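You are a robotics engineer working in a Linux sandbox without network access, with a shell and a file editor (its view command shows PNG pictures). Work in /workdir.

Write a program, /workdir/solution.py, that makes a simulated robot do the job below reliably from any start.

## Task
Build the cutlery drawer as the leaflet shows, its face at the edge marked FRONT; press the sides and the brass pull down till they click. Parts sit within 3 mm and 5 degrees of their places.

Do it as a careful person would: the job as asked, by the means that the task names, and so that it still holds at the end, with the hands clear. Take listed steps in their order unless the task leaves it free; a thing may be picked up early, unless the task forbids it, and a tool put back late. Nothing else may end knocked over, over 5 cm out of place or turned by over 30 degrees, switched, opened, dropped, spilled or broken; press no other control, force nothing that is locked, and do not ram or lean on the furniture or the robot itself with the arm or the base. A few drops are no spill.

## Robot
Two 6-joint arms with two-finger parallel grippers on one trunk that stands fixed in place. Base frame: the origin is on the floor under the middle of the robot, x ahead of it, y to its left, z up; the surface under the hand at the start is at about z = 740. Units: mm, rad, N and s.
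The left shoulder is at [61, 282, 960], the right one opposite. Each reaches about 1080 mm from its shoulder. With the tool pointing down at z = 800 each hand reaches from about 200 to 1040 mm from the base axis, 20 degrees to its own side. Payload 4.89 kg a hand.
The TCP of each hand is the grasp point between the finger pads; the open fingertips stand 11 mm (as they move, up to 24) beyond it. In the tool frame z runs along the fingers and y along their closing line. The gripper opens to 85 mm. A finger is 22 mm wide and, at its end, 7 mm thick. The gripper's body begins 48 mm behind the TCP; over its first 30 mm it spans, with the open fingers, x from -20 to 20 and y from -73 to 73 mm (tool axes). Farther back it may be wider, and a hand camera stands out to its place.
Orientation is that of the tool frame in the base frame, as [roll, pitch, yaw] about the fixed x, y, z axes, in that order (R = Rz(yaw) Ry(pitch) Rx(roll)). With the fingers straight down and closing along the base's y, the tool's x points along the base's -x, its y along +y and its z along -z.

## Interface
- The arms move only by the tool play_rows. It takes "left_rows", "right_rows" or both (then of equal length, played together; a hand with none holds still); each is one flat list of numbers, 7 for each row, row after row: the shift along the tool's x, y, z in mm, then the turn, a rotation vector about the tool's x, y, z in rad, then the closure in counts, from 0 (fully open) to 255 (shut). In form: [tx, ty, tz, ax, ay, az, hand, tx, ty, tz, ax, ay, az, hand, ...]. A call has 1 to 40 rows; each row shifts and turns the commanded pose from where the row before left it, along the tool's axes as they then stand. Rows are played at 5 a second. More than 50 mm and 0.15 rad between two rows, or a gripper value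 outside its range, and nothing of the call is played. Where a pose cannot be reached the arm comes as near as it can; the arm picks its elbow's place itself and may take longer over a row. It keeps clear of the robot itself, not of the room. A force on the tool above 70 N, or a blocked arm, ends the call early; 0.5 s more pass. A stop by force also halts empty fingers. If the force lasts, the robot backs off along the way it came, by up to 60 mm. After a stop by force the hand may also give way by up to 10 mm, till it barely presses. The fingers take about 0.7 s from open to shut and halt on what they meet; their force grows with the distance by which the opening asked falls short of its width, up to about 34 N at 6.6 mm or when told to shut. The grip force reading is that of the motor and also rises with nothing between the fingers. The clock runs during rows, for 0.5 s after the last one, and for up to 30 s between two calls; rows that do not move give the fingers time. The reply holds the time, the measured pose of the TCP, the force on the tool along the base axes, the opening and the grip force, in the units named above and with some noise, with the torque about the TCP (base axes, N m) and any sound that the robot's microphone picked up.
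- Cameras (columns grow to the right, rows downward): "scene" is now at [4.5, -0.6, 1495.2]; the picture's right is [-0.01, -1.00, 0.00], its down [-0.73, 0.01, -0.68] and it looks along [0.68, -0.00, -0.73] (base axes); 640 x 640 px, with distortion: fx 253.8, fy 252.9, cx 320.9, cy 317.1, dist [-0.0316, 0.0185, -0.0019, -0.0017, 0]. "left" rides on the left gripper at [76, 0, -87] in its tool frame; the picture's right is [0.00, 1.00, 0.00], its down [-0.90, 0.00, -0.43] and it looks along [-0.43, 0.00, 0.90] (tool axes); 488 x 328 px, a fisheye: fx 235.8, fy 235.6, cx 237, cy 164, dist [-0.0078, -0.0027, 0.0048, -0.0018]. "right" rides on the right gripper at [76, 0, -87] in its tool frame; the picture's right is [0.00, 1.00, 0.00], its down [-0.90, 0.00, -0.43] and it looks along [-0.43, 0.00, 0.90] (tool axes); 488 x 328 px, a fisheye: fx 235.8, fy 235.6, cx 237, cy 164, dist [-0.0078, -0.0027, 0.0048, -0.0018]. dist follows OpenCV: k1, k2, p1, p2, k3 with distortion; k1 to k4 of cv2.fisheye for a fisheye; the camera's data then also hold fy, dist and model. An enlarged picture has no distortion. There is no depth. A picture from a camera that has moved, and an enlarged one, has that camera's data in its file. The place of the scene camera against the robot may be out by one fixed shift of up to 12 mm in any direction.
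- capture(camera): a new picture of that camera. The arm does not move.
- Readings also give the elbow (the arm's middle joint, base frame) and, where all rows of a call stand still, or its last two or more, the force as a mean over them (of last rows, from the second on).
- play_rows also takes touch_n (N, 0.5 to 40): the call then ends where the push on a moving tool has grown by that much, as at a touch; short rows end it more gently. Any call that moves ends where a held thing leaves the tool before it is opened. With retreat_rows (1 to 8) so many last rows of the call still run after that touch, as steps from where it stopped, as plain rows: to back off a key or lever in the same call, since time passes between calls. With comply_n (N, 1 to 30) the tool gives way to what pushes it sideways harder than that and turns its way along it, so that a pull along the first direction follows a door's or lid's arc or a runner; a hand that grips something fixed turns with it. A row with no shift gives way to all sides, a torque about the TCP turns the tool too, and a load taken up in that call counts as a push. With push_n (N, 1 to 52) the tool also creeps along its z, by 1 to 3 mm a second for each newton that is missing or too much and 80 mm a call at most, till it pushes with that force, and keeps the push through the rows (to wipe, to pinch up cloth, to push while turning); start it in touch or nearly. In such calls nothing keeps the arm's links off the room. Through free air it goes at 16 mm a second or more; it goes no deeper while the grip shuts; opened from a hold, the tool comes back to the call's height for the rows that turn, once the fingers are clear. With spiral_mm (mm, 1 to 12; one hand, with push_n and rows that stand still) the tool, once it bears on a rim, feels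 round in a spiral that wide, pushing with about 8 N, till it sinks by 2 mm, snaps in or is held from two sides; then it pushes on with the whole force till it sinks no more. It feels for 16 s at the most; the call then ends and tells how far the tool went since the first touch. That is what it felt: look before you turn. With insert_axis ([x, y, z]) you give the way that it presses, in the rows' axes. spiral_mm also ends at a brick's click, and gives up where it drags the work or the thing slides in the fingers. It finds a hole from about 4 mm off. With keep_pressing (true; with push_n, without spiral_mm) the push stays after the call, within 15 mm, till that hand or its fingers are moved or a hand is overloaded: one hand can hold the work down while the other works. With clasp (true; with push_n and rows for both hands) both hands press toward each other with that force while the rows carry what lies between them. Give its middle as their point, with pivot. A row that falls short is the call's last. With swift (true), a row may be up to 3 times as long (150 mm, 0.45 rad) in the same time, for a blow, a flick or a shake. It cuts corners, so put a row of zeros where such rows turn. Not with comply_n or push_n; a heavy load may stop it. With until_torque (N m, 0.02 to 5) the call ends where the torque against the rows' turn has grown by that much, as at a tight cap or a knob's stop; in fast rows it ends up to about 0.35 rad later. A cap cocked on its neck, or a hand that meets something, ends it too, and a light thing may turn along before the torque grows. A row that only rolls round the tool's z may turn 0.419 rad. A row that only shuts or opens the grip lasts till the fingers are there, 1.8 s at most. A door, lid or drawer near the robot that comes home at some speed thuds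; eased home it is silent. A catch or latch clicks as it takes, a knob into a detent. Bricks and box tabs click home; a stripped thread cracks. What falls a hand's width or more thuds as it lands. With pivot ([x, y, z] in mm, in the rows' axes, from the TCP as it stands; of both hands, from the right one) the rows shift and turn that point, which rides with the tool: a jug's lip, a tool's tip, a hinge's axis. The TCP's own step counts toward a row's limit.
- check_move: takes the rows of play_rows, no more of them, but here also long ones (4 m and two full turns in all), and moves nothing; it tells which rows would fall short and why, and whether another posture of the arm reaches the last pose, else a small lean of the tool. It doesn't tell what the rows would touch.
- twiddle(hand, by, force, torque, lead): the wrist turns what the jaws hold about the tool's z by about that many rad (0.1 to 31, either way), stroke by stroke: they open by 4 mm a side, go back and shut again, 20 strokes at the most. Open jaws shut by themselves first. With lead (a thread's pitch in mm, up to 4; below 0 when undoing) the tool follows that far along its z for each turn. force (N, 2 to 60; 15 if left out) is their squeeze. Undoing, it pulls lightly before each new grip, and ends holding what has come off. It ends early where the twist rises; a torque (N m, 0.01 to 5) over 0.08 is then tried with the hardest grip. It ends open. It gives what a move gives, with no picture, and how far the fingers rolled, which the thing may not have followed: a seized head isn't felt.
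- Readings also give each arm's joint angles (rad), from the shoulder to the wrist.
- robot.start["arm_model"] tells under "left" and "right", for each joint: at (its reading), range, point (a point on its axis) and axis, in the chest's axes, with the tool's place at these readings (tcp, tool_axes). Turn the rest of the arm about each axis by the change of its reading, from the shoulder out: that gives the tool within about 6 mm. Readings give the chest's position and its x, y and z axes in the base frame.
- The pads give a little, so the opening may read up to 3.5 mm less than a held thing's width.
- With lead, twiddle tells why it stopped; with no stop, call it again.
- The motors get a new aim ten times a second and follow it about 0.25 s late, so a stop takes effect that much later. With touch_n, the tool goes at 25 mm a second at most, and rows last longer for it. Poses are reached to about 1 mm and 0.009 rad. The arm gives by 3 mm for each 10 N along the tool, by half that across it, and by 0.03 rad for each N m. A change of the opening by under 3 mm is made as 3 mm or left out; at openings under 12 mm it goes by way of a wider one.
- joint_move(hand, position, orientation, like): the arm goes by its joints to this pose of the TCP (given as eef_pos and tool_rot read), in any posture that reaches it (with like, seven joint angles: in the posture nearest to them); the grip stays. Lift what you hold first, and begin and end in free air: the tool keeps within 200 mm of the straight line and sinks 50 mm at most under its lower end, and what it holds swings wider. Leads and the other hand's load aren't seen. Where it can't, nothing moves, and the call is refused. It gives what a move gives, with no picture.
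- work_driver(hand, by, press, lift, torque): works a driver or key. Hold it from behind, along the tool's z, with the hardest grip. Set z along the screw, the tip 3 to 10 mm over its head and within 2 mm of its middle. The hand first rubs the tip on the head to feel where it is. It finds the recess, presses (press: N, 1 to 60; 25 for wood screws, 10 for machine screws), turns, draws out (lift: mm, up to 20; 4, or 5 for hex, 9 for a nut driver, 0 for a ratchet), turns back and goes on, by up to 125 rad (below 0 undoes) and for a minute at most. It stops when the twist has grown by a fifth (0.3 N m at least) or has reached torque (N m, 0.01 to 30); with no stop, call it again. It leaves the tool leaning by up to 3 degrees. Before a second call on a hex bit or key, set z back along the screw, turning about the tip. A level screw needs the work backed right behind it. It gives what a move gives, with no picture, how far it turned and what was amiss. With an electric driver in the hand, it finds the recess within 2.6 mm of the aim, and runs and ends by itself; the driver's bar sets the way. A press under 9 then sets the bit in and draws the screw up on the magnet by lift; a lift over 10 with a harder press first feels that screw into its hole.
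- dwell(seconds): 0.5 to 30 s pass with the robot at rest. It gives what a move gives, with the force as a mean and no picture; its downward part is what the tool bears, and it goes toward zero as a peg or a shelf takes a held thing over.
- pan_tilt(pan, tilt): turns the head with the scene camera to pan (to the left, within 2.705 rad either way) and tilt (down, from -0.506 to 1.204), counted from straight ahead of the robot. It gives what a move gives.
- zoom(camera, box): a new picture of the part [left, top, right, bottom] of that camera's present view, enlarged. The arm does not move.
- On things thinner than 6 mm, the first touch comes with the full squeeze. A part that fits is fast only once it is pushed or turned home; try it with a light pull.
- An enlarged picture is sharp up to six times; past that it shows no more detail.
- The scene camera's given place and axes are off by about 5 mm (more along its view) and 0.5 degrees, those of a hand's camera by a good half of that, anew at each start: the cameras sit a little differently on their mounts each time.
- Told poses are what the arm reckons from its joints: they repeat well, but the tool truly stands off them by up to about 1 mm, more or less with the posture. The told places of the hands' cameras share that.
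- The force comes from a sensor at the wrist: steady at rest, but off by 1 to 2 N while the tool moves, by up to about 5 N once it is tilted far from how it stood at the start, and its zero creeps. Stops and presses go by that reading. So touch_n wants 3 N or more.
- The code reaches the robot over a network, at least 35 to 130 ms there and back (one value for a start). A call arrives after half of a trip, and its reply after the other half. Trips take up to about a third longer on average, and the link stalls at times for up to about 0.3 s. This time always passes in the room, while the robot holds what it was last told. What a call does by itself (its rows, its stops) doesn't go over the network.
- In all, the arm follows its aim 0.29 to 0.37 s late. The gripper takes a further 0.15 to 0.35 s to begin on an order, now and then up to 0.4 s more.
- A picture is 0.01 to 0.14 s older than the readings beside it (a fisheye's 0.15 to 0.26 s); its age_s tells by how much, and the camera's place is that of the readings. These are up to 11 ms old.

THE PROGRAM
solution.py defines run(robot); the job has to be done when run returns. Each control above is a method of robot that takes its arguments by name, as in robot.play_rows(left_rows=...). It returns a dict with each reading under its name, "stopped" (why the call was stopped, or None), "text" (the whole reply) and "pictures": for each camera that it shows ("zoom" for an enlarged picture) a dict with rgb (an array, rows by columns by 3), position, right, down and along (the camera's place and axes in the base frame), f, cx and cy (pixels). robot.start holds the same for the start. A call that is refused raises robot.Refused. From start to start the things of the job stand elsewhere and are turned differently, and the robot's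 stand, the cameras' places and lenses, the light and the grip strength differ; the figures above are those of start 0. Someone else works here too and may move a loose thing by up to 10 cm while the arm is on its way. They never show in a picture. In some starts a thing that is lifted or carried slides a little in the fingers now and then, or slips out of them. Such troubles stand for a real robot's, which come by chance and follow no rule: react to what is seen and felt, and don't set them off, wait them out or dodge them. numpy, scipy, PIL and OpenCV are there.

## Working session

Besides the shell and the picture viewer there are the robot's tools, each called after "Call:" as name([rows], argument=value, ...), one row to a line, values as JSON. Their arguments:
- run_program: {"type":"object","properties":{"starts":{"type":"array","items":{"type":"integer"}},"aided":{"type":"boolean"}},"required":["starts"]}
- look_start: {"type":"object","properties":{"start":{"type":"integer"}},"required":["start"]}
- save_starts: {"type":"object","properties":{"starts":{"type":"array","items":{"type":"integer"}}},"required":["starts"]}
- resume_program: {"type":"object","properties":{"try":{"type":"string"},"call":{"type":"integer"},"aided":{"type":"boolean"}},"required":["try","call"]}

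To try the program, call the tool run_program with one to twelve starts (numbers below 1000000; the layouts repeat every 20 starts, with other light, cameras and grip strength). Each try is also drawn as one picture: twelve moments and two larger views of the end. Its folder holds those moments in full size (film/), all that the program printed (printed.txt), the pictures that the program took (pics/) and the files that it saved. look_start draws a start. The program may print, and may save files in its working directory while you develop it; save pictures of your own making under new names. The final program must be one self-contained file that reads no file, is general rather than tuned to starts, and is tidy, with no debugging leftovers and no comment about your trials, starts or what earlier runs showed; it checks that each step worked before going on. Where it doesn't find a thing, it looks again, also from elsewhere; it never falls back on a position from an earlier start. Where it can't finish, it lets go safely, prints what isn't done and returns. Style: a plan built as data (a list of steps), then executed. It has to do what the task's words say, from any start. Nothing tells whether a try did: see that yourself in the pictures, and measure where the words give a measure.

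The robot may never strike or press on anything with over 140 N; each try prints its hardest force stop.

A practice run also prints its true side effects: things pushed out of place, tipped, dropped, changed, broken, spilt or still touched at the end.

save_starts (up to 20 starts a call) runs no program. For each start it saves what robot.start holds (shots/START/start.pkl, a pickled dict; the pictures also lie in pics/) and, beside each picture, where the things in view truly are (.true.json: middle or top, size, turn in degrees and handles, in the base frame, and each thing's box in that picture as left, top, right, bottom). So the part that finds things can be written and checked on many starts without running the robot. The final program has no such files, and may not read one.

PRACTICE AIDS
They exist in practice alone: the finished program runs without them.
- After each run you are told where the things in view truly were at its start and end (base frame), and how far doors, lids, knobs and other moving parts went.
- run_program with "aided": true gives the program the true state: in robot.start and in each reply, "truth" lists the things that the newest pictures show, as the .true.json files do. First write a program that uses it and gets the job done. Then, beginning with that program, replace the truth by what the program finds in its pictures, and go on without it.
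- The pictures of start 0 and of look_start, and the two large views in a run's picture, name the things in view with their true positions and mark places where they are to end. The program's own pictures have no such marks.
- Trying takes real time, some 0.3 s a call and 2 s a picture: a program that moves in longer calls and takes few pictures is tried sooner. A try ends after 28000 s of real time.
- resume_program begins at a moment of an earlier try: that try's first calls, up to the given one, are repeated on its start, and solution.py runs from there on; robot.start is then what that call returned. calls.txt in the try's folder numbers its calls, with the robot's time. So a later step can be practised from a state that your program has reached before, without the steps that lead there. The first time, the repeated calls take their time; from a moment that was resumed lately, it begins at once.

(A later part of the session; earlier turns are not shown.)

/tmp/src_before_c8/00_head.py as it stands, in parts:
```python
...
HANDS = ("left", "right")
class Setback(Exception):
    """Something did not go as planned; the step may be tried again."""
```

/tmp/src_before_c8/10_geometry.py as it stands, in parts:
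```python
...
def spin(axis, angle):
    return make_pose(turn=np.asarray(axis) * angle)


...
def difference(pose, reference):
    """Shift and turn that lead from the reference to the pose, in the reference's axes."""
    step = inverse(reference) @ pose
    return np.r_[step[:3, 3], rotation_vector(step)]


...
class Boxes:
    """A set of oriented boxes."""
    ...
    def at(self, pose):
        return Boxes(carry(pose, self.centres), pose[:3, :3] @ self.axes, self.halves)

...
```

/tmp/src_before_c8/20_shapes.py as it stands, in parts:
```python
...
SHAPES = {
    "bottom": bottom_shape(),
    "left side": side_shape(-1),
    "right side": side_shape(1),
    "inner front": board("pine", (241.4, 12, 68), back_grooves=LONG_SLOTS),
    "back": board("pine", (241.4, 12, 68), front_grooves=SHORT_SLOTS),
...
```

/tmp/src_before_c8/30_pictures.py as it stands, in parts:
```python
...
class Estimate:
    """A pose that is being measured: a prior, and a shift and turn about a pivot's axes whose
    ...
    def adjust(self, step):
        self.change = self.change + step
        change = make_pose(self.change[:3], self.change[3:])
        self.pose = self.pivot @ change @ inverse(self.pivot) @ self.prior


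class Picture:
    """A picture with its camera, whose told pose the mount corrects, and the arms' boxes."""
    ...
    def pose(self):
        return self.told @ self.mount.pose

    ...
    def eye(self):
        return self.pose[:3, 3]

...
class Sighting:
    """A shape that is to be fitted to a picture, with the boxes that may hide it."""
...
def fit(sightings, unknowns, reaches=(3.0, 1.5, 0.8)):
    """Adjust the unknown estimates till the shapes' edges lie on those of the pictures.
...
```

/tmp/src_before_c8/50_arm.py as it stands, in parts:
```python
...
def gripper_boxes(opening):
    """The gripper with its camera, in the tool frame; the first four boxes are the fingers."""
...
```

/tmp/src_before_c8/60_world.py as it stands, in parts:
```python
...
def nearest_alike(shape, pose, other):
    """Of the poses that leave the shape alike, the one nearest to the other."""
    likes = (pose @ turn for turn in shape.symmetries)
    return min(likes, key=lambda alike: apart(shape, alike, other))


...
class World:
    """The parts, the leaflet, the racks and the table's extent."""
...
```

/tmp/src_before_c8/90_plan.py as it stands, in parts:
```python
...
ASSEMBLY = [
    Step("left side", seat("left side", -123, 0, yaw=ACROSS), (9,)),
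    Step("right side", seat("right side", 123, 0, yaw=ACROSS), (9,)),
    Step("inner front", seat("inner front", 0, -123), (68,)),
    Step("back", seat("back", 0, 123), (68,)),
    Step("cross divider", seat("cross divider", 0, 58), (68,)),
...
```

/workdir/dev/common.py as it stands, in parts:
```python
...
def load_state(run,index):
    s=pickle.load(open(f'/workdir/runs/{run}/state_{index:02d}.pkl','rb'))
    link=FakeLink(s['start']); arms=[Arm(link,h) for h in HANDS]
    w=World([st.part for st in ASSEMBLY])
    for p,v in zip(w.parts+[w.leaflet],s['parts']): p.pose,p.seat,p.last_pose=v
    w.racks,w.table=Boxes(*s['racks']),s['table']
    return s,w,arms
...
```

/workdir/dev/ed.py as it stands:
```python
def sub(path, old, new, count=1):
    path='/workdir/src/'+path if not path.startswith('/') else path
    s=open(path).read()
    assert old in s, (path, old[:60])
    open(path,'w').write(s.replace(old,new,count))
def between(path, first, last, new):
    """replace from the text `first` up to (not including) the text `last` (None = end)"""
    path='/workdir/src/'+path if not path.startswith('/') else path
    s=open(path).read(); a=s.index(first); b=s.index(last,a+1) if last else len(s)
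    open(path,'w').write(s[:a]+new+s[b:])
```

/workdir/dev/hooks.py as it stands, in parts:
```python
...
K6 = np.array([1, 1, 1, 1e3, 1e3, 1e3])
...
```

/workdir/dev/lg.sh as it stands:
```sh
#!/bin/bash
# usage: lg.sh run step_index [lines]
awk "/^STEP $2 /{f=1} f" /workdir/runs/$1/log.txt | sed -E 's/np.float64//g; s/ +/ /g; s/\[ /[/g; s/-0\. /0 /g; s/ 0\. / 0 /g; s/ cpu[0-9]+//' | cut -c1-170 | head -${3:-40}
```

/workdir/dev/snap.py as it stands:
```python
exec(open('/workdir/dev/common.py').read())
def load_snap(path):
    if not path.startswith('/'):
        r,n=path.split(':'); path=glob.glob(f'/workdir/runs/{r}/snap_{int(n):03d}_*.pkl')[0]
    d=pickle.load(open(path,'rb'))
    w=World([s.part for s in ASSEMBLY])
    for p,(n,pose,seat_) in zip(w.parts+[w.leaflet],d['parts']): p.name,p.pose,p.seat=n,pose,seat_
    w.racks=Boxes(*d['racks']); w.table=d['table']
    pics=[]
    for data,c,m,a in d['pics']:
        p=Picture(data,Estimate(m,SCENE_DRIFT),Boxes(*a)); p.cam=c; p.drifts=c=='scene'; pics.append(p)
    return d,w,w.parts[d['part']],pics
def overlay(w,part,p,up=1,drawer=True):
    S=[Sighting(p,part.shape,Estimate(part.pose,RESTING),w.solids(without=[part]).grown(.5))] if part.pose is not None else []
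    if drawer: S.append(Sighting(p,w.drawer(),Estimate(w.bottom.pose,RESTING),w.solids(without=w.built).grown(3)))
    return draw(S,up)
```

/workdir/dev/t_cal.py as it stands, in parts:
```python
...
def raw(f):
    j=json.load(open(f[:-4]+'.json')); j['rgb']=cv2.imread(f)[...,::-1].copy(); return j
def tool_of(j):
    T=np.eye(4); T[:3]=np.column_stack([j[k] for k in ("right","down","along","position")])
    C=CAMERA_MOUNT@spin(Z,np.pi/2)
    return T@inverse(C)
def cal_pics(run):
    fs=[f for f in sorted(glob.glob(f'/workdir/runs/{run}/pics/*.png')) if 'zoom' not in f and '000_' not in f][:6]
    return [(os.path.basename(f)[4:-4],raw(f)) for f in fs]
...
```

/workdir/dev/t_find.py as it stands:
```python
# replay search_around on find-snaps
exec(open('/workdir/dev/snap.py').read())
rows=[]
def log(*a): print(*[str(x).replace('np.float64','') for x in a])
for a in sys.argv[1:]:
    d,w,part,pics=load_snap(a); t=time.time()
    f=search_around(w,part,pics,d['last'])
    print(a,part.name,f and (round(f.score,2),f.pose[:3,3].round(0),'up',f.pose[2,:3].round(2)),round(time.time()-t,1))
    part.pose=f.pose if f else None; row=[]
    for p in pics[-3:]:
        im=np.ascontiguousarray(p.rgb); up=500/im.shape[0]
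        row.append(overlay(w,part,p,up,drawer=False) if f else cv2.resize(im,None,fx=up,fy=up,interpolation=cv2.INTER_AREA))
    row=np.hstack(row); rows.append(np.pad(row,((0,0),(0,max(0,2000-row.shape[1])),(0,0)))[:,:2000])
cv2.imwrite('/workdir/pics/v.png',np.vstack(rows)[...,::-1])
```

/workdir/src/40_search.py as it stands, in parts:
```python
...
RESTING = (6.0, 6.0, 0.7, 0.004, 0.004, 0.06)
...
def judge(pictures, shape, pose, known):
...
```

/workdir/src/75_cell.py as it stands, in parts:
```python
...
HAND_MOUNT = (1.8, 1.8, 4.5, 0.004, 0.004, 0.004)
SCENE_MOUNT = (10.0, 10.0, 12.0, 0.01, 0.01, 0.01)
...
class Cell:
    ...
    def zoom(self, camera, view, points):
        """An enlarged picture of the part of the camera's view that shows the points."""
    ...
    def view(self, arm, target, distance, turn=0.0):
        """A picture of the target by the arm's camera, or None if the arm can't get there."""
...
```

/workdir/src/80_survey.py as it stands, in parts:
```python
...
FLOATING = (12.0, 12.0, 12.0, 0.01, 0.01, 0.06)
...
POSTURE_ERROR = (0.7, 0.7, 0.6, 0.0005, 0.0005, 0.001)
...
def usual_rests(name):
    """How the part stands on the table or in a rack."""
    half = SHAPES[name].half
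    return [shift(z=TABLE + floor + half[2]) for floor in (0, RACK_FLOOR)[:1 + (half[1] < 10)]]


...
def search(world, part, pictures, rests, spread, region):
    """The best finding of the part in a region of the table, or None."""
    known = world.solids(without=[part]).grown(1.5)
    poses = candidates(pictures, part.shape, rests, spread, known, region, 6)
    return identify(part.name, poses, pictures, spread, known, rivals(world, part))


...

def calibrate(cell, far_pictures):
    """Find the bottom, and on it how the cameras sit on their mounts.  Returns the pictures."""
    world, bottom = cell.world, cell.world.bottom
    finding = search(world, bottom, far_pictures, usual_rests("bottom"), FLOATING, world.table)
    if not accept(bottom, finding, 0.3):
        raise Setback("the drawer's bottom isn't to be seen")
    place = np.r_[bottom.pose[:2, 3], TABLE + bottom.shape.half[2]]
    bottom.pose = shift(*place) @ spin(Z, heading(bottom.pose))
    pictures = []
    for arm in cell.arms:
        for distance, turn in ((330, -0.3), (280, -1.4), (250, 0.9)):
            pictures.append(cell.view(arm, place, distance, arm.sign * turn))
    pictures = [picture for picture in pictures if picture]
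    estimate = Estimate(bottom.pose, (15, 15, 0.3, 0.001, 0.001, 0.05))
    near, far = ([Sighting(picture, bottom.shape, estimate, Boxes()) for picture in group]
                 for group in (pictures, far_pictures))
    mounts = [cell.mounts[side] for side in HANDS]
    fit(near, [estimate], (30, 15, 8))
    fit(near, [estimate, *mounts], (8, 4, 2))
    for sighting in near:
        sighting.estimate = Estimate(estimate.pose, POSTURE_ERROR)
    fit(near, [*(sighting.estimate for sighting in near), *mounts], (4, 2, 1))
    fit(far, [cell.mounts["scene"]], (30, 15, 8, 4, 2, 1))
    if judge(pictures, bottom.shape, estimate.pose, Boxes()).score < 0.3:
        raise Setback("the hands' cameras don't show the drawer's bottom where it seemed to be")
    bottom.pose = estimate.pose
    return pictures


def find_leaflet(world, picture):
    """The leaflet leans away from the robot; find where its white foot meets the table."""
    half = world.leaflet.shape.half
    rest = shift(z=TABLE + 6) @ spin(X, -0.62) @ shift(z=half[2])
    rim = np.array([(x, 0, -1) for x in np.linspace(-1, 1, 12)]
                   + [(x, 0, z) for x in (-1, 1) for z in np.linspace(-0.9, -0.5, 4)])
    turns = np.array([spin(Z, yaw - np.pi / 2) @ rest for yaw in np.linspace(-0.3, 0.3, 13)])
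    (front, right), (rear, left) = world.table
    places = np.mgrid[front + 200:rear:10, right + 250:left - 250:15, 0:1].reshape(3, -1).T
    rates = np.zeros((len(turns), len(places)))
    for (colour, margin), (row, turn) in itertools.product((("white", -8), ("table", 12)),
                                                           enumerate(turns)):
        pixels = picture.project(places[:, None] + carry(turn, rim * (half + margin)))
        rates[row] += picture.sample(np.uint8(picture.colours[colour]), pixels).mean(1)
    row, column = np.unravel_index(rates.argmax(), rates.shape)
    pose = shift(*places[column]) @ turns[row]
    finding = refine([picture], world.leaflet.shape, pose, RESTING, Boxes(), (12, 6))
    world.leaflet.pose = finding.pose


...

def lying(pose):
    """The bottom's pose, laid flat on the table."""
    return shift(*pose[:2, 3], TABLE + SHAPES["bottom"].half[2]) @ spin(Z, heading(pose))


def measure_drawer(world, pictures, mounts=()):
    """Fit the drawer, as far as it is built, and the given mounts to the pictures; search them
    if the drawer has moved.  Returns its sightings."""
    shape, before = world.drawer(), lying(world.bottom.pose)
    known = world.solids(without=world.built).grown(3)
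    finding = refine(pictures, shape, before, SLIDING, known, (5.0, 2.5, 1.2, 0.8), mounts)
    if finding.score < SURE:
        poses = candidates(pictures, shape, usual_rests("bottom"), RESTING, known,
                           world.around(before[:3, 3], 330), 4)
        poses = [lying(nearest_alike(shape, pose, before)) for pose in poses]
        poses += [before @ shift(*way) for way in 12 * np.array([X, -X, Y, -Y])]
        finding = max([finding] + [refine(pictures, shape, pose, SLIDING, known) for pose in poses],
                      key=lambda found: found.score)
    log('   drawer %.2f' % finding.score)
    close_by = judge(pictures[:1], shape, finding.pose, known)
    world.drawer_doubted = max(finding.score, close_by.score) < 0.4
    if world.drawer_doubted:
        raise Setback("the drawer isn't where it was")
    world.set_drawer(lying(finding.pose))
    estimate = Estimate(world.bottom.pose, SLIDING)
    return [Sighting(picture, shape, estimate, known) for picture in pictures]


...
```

```bash
cd /workdir && export OMP_NUM_THREADS=1 OPENBLAS_NUM_THREADS=1; cat dev/t_cal.py | head -30; cat > /tmp/e6.py <<'EOF'
exec(open('/workdir/dev/ed.py').read())
between('80_survey.py','def calibrate(','def find_leaflet(','''def fit_hand_mounts(pictures, pose):
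    """Fit the bottom, from this pose on, and the mounts of the hands' cameras to the pictures."""
    shape, estimate = SHAPES["bottom"], Estimate(pose, (15, 15, 0.3, 0.001, 0.001, 0.05))
    mounts = list(dict.fromkeys(picture.mount for picture in pictures))
    for mount in mounts:
        mount.adjust(-mount.change)
    sightings = [Sighting(picture, shape, estimate, Boxes()) for picture in pictures]
    fit(sightings, [estimate], (30, 15, 8))
    fit(sightings, [estimate, *mounts], (8, 4, 2))
    for sighting in sightings:
        sighting.estimate = Estimate(estimate.pose, POSTURE_ERROR)
    fit(sightings, [*(sighting.estimate for sighting in sightings), *mounts], (4, 2, 1))
    return judge(pictures, shape, estimate.pose, Boxes())


def calibrate(cell, far_pictures):
    """Find the bottom, and on it how the cameras sit on their mounts.  Returns the pictures."""
    world, bottom, scene = cell.world, cell.world.bottom, cell.mounts["scene"]
    seen = search(world, bottom, far_pictures, usual_rests("bottom"), FLOATING, world.table)
    if not seen or seen.score < 0.3:
        raise Setback("the drawer's bottom isn't to be seen")
    bottom.pose = lying(seen.pose)
    views = [cell.view(arm, bottom.pose[:3, 3], distance, arm.sign * turn) for arm in cell.arms
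             for distance, turn in ((330, -0.3), (280, -1.4), (250, 0.9))]
    pictures = [picture for picture in views if picture]
    crosswise = bottom.pose, bottom.pose @ spin(Z, np.pi / 2)
    finding = fit_hand_mounts(
        pictures, max(crosswise, key=lambda pose: fit_hand_mounts(pictures, pose).evidence))
    if finding.score < 0.3:
        raise Setback("the hands' cameras don't show the drawer's bottom where it seemed to be")
    bottom.pose = finding.pose
    scene.adjust(np.r_[(bottom.pose - seen.pose)[:3, 3] @ cell.overview.told[:3, :3], 0, 0, 0])
    fit([Sighting(picture, bottom.shape, Estimate(bottom.pose, RESTING), Boxes())
         for picture in far_pictures], [scene], (8, 4, 2, 1))
    return pictures


''')
s=open('/workdir/src/80_survey.py').read()
a=s.index('def lying(pose):'); b=s.index('def measure_drawer(')
blk=s[a:b]; s=s[:a]+s[b:]
s=s.replace('def fit_hand_mounts(',blk+'def fit_hand_mounts(')
open('/workdir/src/80_survey.py','w').write(s)
EOF
python3 /tmp/e6.py; cat runs/023_start147/pics/005_zoom.json | head -c 600
```

```text
exec(open('/workdir/dev/snap.py').read())
import json,os
def raw(f):
    j=json.load(open(f[:-4]+'.json')); j['rgb']=cv2.imread(f)[...,::-1].copy(); return j
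def tool_of(j):
    T=np.eye(4); T[:3]=np.column_stack([j[k] for k in ("right","down","along","position")])
    C=CAMERA_MOUNT@spin(Z,np.pi/2)
    return T@inverse(C)
def cal_pics(run):
    fs=[f for f in sorted(glob.glob(f'/workdir/runs/{run}/pics/*.png')) if 'zoom' not in f and '000_' not in f][:6]
    return [(os.path.basename(f)[4:-4],raw(f)) for f in fs]
if __name__=='__main__':
  for run in sys.argv[1:]:
    s,w,arms=load_state(run,1); ims=[]
    print(run,{k:(difference(m,np.eye(4))*K6).round(1) for k,m in s['mounts'].items() if k!='scene'})
    for cam,j in cal_pics(run):
        m=Estimate(s['mounts'][cam],(8,8,8,.03,.03,.03)); p=Picture(j,m,gripper_boxes(85).at(tool_of(j)))
        S=Sighting(p,w.bottom.shape,Estimate(w.bottom.pose,SLIDING),w.solids(without=[w.bottom]).grown(3))
        ims.append(draw([Sighting(p,w.bottom.shape,Estimate(w.bottom.pose,SLIDING),Boxes())],1.3))
        sd=fit([S],[m],(3,1.5,.8,.8))
        print('  ',cam,(m.change*K6).round(1),'sd',(sd[0]*K6).round(1),round(judge([p],w.bottom.shape,w.bottom.pose,S.blockers).score,2))
    cv2.imwrite('/workdir/pics/v.png',np.vstack([np.hstack(ims[:3]),np.hstack(ims[3:])])[...,::-1])
{"position": [3.9, 0.2, 1494.4], "right": [0.0031, -1.0, 0.0], "down": [-0.7354, -0.0023, -0.6776], "along": [0.6776, 0.0022, -0.7354], "f": 1135.6, "cx": -98.7, "cy": 306.3, "age_s": 0.11}
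```

```bash
cd /workdir && export OMP_NUM_THREADS=1 OPENBLAS_NUM_THREADS=1; cat > dev/t_cal3.py <<'EOF'
# replay calibrate on the pictures of runs
__name__='x'
exec(open('/workdir/dev/t_cal.py').read())
class FakeCell:
    def __init__(s,run):
        st,w,s.arms=load_state(run,1); s.st,s.old=st,w.bottom.pose
        s.world=World([x.part for x in ASSEMBLY]); s.world.table=w.table
        s.mounts={h:Estimate(np.eye(4),HAND_MOUNT) for h in HANDS}; s.mounts['scene']=Estimate(np.eye(4),SCENE_MOUNT)
        s.overview=Picture(st['start']['pictures']['scene'],s.mounts['scene'],Boxes())
        s.raws=iter(cal_pics(run))
        s.far=[Picture(raw(f),s.mounts['scene'],Boxes()) for f in sorted(glob.glob(f'/workdir/runs/{run}/pics/*zoom.png'))[1:6]]
    def view(s,arm,*a):
        c,j=next(s.raws); return Picture(j,s.mounts[c],gripper_boxes(85).at(tool_of(j)))
_f=fit_hand_mounts
def fit_hand_mounts(p,q):
    r=_f(p,q); EV.append((round(r.evidence),round(float(r.score),2))); return r
for run in sys.argv[1:]:
    c=FakeCell(run); EV=[]; t=time.time(); calibrate(c,c.far); B=c.world.bottom
    print(run[-3:],EV[:2],(difference(nearest_alike(B.shape,B.pose,c.old),c.old)*K6)[[0,1,5]].round(1),'scene',(c.mounts['scene'].change*K6).round(0),'was',(difference(c.st['mounts']['scene'],np.eye(4))*K6).round(0),'%.2f'%judge(c.far,B.shape,B.pose,Boxes()).score,flush=True)
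EOF
cd runs; L=($(ls -d 02[123]_*)); cd ..; (python3 dev/t_cal3.py ${L[@]:0:18} > /tmp/a.txt & python3 dev/t_cal3.py ${L[@]:18} > /tmp/b.txt; wait); cat /tmp/a.txt /tmp/b.txt | sed -E 's/ +/ /g; s/\. / /g; s/\.\]/]/g'
```

```text
132 [(73, 0.95), (-65, 0.39)] [-0 0 0.1] scene [ 5 3 9 1 -7 -3] was [ 5 3 9 1 -7 -3] 0.98
133 [(75, 0.9), (-62, 0.52)] [0 0 0.2] scene [ -2 3 -6 12 -14 3] was [ -2 4 -6 12 -14 3] 0.97
135 [(58, 0.85), (-64, 0.56)] [0.1 0 0.7] scene [ 3 3 11 -4 -7 -4] was [ 2 4 11 -4 -7 -4] 0.98
136 [(60, 0.86), (-62, 0.54)] [0.1 0.1 0.6] scene [-6 5 3 4 10 -1] was [-7 6 3 4 11 -1] 0.97
137 [(71, 0.94), (-67, 0.38)] [-0 0 -0.2] scene [ 3 3 -6 0 -10 -7] was [ 3 3 -6 0 -10 -7] 0.98
138 [(63, 0.94), (-62, 0.59)] [ 0 -0 0.2] scene [-2 4 13 1 -7 4] was [-2 4 13 1 -7 4] 0.98
120 [(75, 0.95), (-63, 0.58)] [-0 0 -0] scene [ 4 0 5 -5 2 -4] was [ 4 0 5 -5 2 -4] 0.97
131 [(50, 0.81), (-67, 0.56)] [ 0 -0 -0.1] scene [-2 7 5 3 10 7] was [-2 7 5 3 10 7] 0.98
133 [(75, 0.91), (-64, 0.53)] [-0 0 0] scene [ -2 4 -6 12 -13 3] was [ -2 4 -6 12 -13 3] 0.97
135 [(58, 0.84), (-64, 0.56)] [-0 -0 0] scene [ 2 3 11 -4 -7 -4] was [ 2 3 11 -4 -7 -4] 0.98
136 [(59, 0.86), (-63, 0.54)] [-0 -0 -0.1] scene [-7 5 3 3 11 -1] was [-7 5 3 3 10 -1] 0.97
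141 [(67, 0.92), (-66, 0.52)] [ 0 -0 -0] scene [ -1 2 9 1 -0 -11] was [ -1 2 9 1 -0 -11] 0.98
142 [(72, 0.69), (-61, 0.4)] [-0 -0 -0] scene [-6 3 2 -5 1 4] was [-6 3 2 -5 1 4] 0.98
144 [(63, 0.87), (-67, 0.33)] [ 0 -0 -0] scene [ 2 8 9 2 -3 3] was [ 2 8 9 2 -3 3] 0.97
147 [(63, 0.81), (-63, 0.43)] [ 0.7 9.1 -1570.6] scene [ 5 4 13 -9 -4 -1] was [ -5 -72 1 -86 1 -0] 0.97
150 [(68, 0.91), (-71, 0.49)] [ 0 -0 0.1] scene [ 6 4 10 4 1 -10] was [ 6 4 10 4 1 -10] 0.97
154 [(71, 0.68), (-59, 0.36)] [-0 0 0] scene [ 0 8 8 -3 -5 7] was [ 0 8 8 -3 -5 7] 0.97
159 [(70, 0.91), (-66, 0.56)] [-0 -0 -0] scene [-2 3 3 -3 5 7] was [-2 3 3 -3 5 7] 0.97Traceback (most recent call last):
  File "/workdir/dev/t_cal3.py", line 18, in <module>
    c=FakeCell(run); EV=[]; t=time.time(); calibrate(c,c.far); B=c.world.bottom
  File "/workdir/dev/t_cal3.py", line 6, in __init__
    st,w,s.arms=load_state(run,1); s.st,s.old=st,w.bottom.pose
                ~~~~~~~~~~^^^^^^^
  File "<string>", line 70, in load_state
FileNotFoundError: [Errno 2] No such file or directory: '/workdir/runs/021_start100/state_01.pkl'
```

```bash
cd /workdir && export OMP_NUM_THREADS=1 OPENBLAS_NUM_THREADS=1; bash dev/lg.sh 023_start142 6 46 | cut -c1-150 | tail -32; bash dev/lg.sh 023_start142 12 26 | cut -c1-150; ls runs/023_start142/*find.pkl | sed 's/.*snap_//' | tr '\n' ' '
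```

```text
[334s #213] find cross divider
[334s #213] look_for cross divider 
 found [((0.11), -132), ((0.2), -91), ((0.86), 386)]
 at [532.61 -355.04 744.92] up [0. -1. -0.01] err None
[338s #218] park cross divider
[338s #218] hand_over cross divider 
[338s #218] pick cross divider
 scores ((0.86), (0.86))
 confirm [0.1 0 0.2 0 2.5 0 ] err None
 scores ((0.88), (0.87))
 confirm [0. 0 0.1 0 -1.1 0 ] err None
 part 0.83 [-1.4 1.9 0.7 0 0 -28.3] err None
 scores ((0.7), (0.7))
 confirm [1.1 0.1 -1.6 -4.3 -7.9 -4.4] err None
 scores ((0.75), (0.74))
 confirm [-0.1 0.7 -0.3 30.4 -3.4 0.3] err None
[407s #243] pick cross divider
transfer left 0.058067666864979474
[407s #243] insert left cross divider 
 drawer 0.88
 part 0.78 [0. 0 0.6 -0.1 9. -0.4] err None drawer [0.2 -1.5 1.1] err None
 drawer 0.90
 part 0.64 [-0.1 0 0 0 -0.1 -0.1] err None drawer [0.2 -0.2 0.4] err None
 reach [-0.3 0 0 -3.4 3.9 1.2]
 rim 68 force [-0.2 -0.4 -0.3] [0.08, 0.02, 0.0] None
 call 256 play_rows | stopped in row 9 (left hand): the force on the tool changed by as much as was asked; the c | heard pop, pop
stopped in row 9 (left hand): the force on the tool changed by as much as was asked; the commanded pose now lies on the row's line, as far along as th
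 short 36.3 (0, 0)
 call 257 play_rows | | heard snap, snap
 drawer 0.89
 part 0.81 [-1. -0.5 2.1 0.1 -45.3 -0.1] err None drawer [-0.7 0.5 -0.7] err None
 drawer 0.91
STEP 12 #428 face
[662s #428] build_in face
[662s #428] pick face
 scores ((0.79), (0.79))
 confirm [-1.2 0.7 0 0. 0 -1.4] err None
 scores ((0.8), (0.77))
 confirm [0 -0.1 0 0 0 0.2] err None
transfer right 2.963167000556358
[682s #440] insert right face 
 call 441 play_rows | stopped in row 12 (right hand): the held thing left the tool; the commanded pose is now th | heard 
SETBACK the face slipped out of the right hand
[685s #441] get_clear
[685s #441] build_in face
[685s #441] find face
[685s #441] look_for face 
 found [((0.06), -160), ((0.15), -142), ((0.76), 337)]
 at [562.41 -376.9 763.02] up [0.14 0.99 -0.07] err None
[688s #446] park face
[688s #446] park face
SETBACK no hand can take the face to its seat
[688s #446] get_clear
[688s #446] build_in face
[688s #446] find face
[688s #446] look_for face 
 found [((0.74), 289), ((0.15), -144), ((0.79), 324)]
 at [562.57 -377.17 763.04] up [0.14 0.99 -0.08] err None
038_find.pkl 042_find.pkl 218_find.pkl 446_find.pkl 450_find.pkl 459_find.pkl 463_find.pkl 473_find.pkl 477_find.pkl 487_find.pkl 491_find.pkl 501_find.pkl 505_find.pkl 515_find.pkl 
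```

```bash
cd /workdir && export OMP_NUM_THREADS=1 OPENBLAS_NUM_THREADS=1; python3 dev/t_find.py 023_start142:446 023_start142:463; bash dev/lg.sh 023_start142 4 40 | cut -c1-150 | grep -v -E "scores|confirm"
```

```text
   found [((0.06), -160), ((0.15), -142), ((0.76), 337)]
023_start142:446 face (np.float64(0.76), array([ 562., -377.,  763.]), 'up', array([ 0.14,  0.99, -0.07])) 5.6
   found [((0.77), 310), ((0.17), -118), ((0.77), 313)]
023_start142:463 face (np.float64(0.77), array([ 563., -377.,  763.]), 'up', array([ 0.14,  0.99, -0.09])) 5.7
STEP 4 #115 inner front
[196s #115] build_in inner front
[196s #115] pick inner front
transfer right 0.15942850740051775
[212s #125] insert right inner front 
 drawer 0.82
 part 0.35 [1.7 0.4 -4.5 0 0.9 -0.2] err None drawer [0.4 0.1 0.5] err None
 drawer 0.85
 part 0.33 [0.1 0 -0.1 0 0 -0.1] err None drawer [-0.1 -0.3 -0.6] err None
 reach [0.9 0.4 -0.9 3.7 2.8 2.9]
 rim 68 force [1.9 -0.7 -0.3] [-0.02, 0.26, 0.06] None
 short 44.8 (0, 0)
 drawer 0.82
 part 0.41 [-6.4 0.8 -6.3 -0.1 258.8 0 ] err None drawer [0.1 0 -0.6] err None
 drawer 0.87
 part 0.60 [-0.1 0 -0.3 0 0.2 0 ] err None drawer [0.3 0.5 0.2] err None
 reach [-0.2 0.3 -0.4 1. -3.1 -2.4]
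 rim 68 force [0.5 0 -0.2] [0.01, 0.08, -0.01] None
 short 4.4 (0, 0)
[259s #158] secure inner front inner front
[259s #158] inspect inner front 
 drawer 0.90
 part 0.82 [0.3 0 0.4 -1.3 -1.8 -1.4] err None drawer [0.3 -0.6 1.6] err None
 off [0.4 0.3 0.3 -1.3 -1.8 -1.3]
STEP 5 #161 back
[261s #161] build_in back
[261s #161] pick back
transfer right 3.3180276837555978
[274s #171] insert right back 
 drawer 0.89
 part 0.80 [0. 0.9 -5.1 -0.2 1.4 -0.5] err None drawer [-0.1 0.4 1. ] err None
 drawer 0.93
```

View /workdir/pics/v.png

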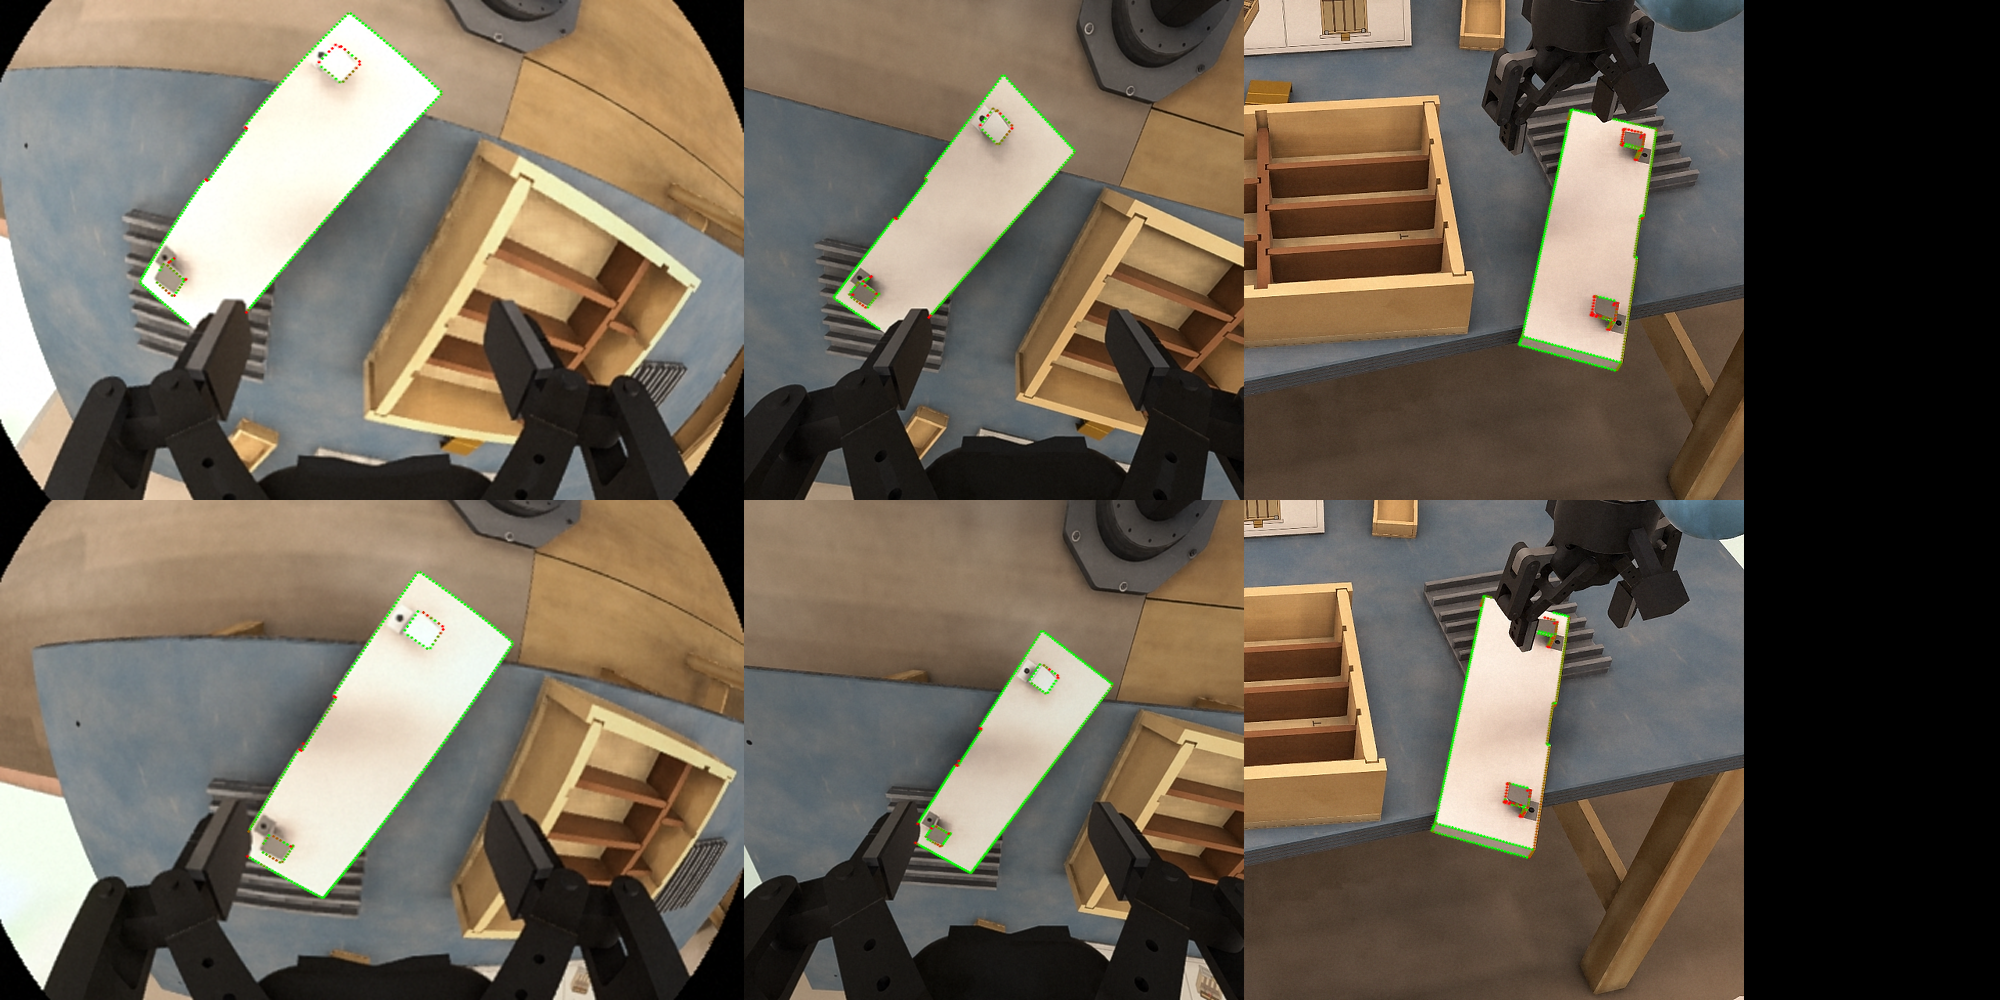

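```bash
cd /workdir && export OMP_NUM_THREADS=1 OPENBLAS_NUM_THREADS=1; bash dev/lg.sh 023_start159 13 400 | grep -v -E "scores|confirm|pressing| drawer 0" | cut -c1-130 | grep -v -E "press (left|right) side" | awk '/pressed/{n++; if (n>3 && n<32) next} {print}' | head -64; ls runs/023_start142/*measure.pkl | sed 's/.*snap_//' | sed -n 7,11p | tr '\n' ' '
```

```text
STEP 13 #447 pull
[744s #447] build_in pull
[744s #447] park pull
[744s #447] pick pull
[768s #461] set_down left 
 part 0.77 [1.2 0.2 0.3 -14.4 0 0 ] err None
[776s #469] pick pull
transfer left 1.8621761296754462
[795s #480] insert left pull 
 part 0.78 [-2.7 0.1 -0.2 0 -18.3 0 ] err None drawer [-0.7 0.5 0.1] err None
 part 0.79 [0.4 -0.1 0.1 0 0.8 -0.1] err None drawer [0.6 -0.2 -0.1] err None
 reach [0.4 -0.1 -0.8 1.7 2.5 3.4]
 rim 16 force [-0.7 -0.7 0 ] [0.09, -0.11, 0.0] None
 short 2.4 (0, 0)
[818s #495] secure pull pull
[818s #495] press pull 
 pressed [0.5 -1.5 -1. ] [-0.9 11.7 51.3] excess -1.4
[834s #506] press pull 
 pressed [0.5 -1.6 -1.2] [1.4 11.3 51.1] excess -1.4
 pressed [-0.3 0.2 -0.2] [-1.1 0.9 50.1] excess 0.3
[932s #571] inspect pull 
 part 0.65 [1.1 -1.3 0.7 51.9 4. 2.9] err None drawer [-1.7 1. -2.1] err None
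 off [0.8 -1.2 0.7 51.9 4. 2.5]
SETBACK the pull doesn't go home
[936s #577] get_clear
[936s #577] build_in pull
[936s #577] secure pull pull
[936s #577] press pull 
[953s #587] press pull 
[1048s #650] inspect pull 
 part 0.66 [1.3 -1.2 0.7 60.7 -0.2 2.8] err None drawer [-1.1 1.5 -0.7] err None
 off [1. -1.2 0.8 60.7 -0.2 2.5]
[1052s #656] pick pull
transfer right 0.002283488645082815
[1074s #669] insert right pull 
 part 0.70 [0. -0.4 -0.7 0 -86.3 0 ] err None drawer [0.9 -1.2 0.9] err None
 part 0.69 [-0.2 -0.1 -0.3 0 1.5 0 ] err None drawer [0.3 -0.1 -0.2] err None
 reach [0.4 -0.1 0.4 0.1 2.9 -3.9]
 rim 16 force [0. 0.7 0.8] [0.13, 0.0, 0.0] None
 short 1.0 (0, 0)
[1093s #685] secure pull pull
[1093s #685] press pull 
[1110s #697] press pull 
[1213s #765] inspect pull 
 part 0.67 [2.1 -0.6 0 18.3 -46.3 -2.5] err None drawer [-1.5 1.7 0.1] err None
 off [2.1 -0.7 -0.1 18.3 -46.3 -2.8]
SETBACK the pull doesn't go home
[1219s #772] get_clear
[1219s #772] get_clear
[1227s #774] build_in pull
[1231s #776] find pull
[1231s #776] look_for pull 
 found [((0.73), 195), ((0.23), -33), ((0.73), 196)]
 at [684.34 152.48 832.16] up [0.06 0.02 1. ] err None
[1239s #781] secure pull pull
[1239s #781] press pull 
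[1260s #791] press pull 
 pressed [-0.1 -0.1 -0.3] [-1.7 1.1 53.4] excess 0.4
[1357s #856] inspect pull 
 part 0.66 [1.3 -1.4 0.8 60.4 -2. 4.3] err None drawer [-1.2 1.2 -2.7] err None
 off [1.1 -1.4 0.9 60.4 -2. 3.9]
[1362s #862] pick pull
transfer right 0.0020587872241975723
[1386s #877] insert right pull 
130_measure.pkl 135_measure.pkl 146_measure.pkl 150_measure.pkl 161_measure.pkl 
```

```bash
cd /workdir && ls && wc -l src/*
```

```text
__pycache__
data
dev
log.txt
pics
runs
shots
solution.py
src
start0
    22 src/00_head.py
   169 src/10_geometry.py
   137 src/20_shapes.py
   244 src/30_pictures.py
   185 src/40_search.py
   226 src/50_arm.py
   149 src/60_world.py
   411 src/70_planning.py
   111 src/75_cell.py
   366 src/80_survey.py
   278 src/85_skills.py
    32 src/90_plan.py
   184 src/95_run.py
  2514 total
```

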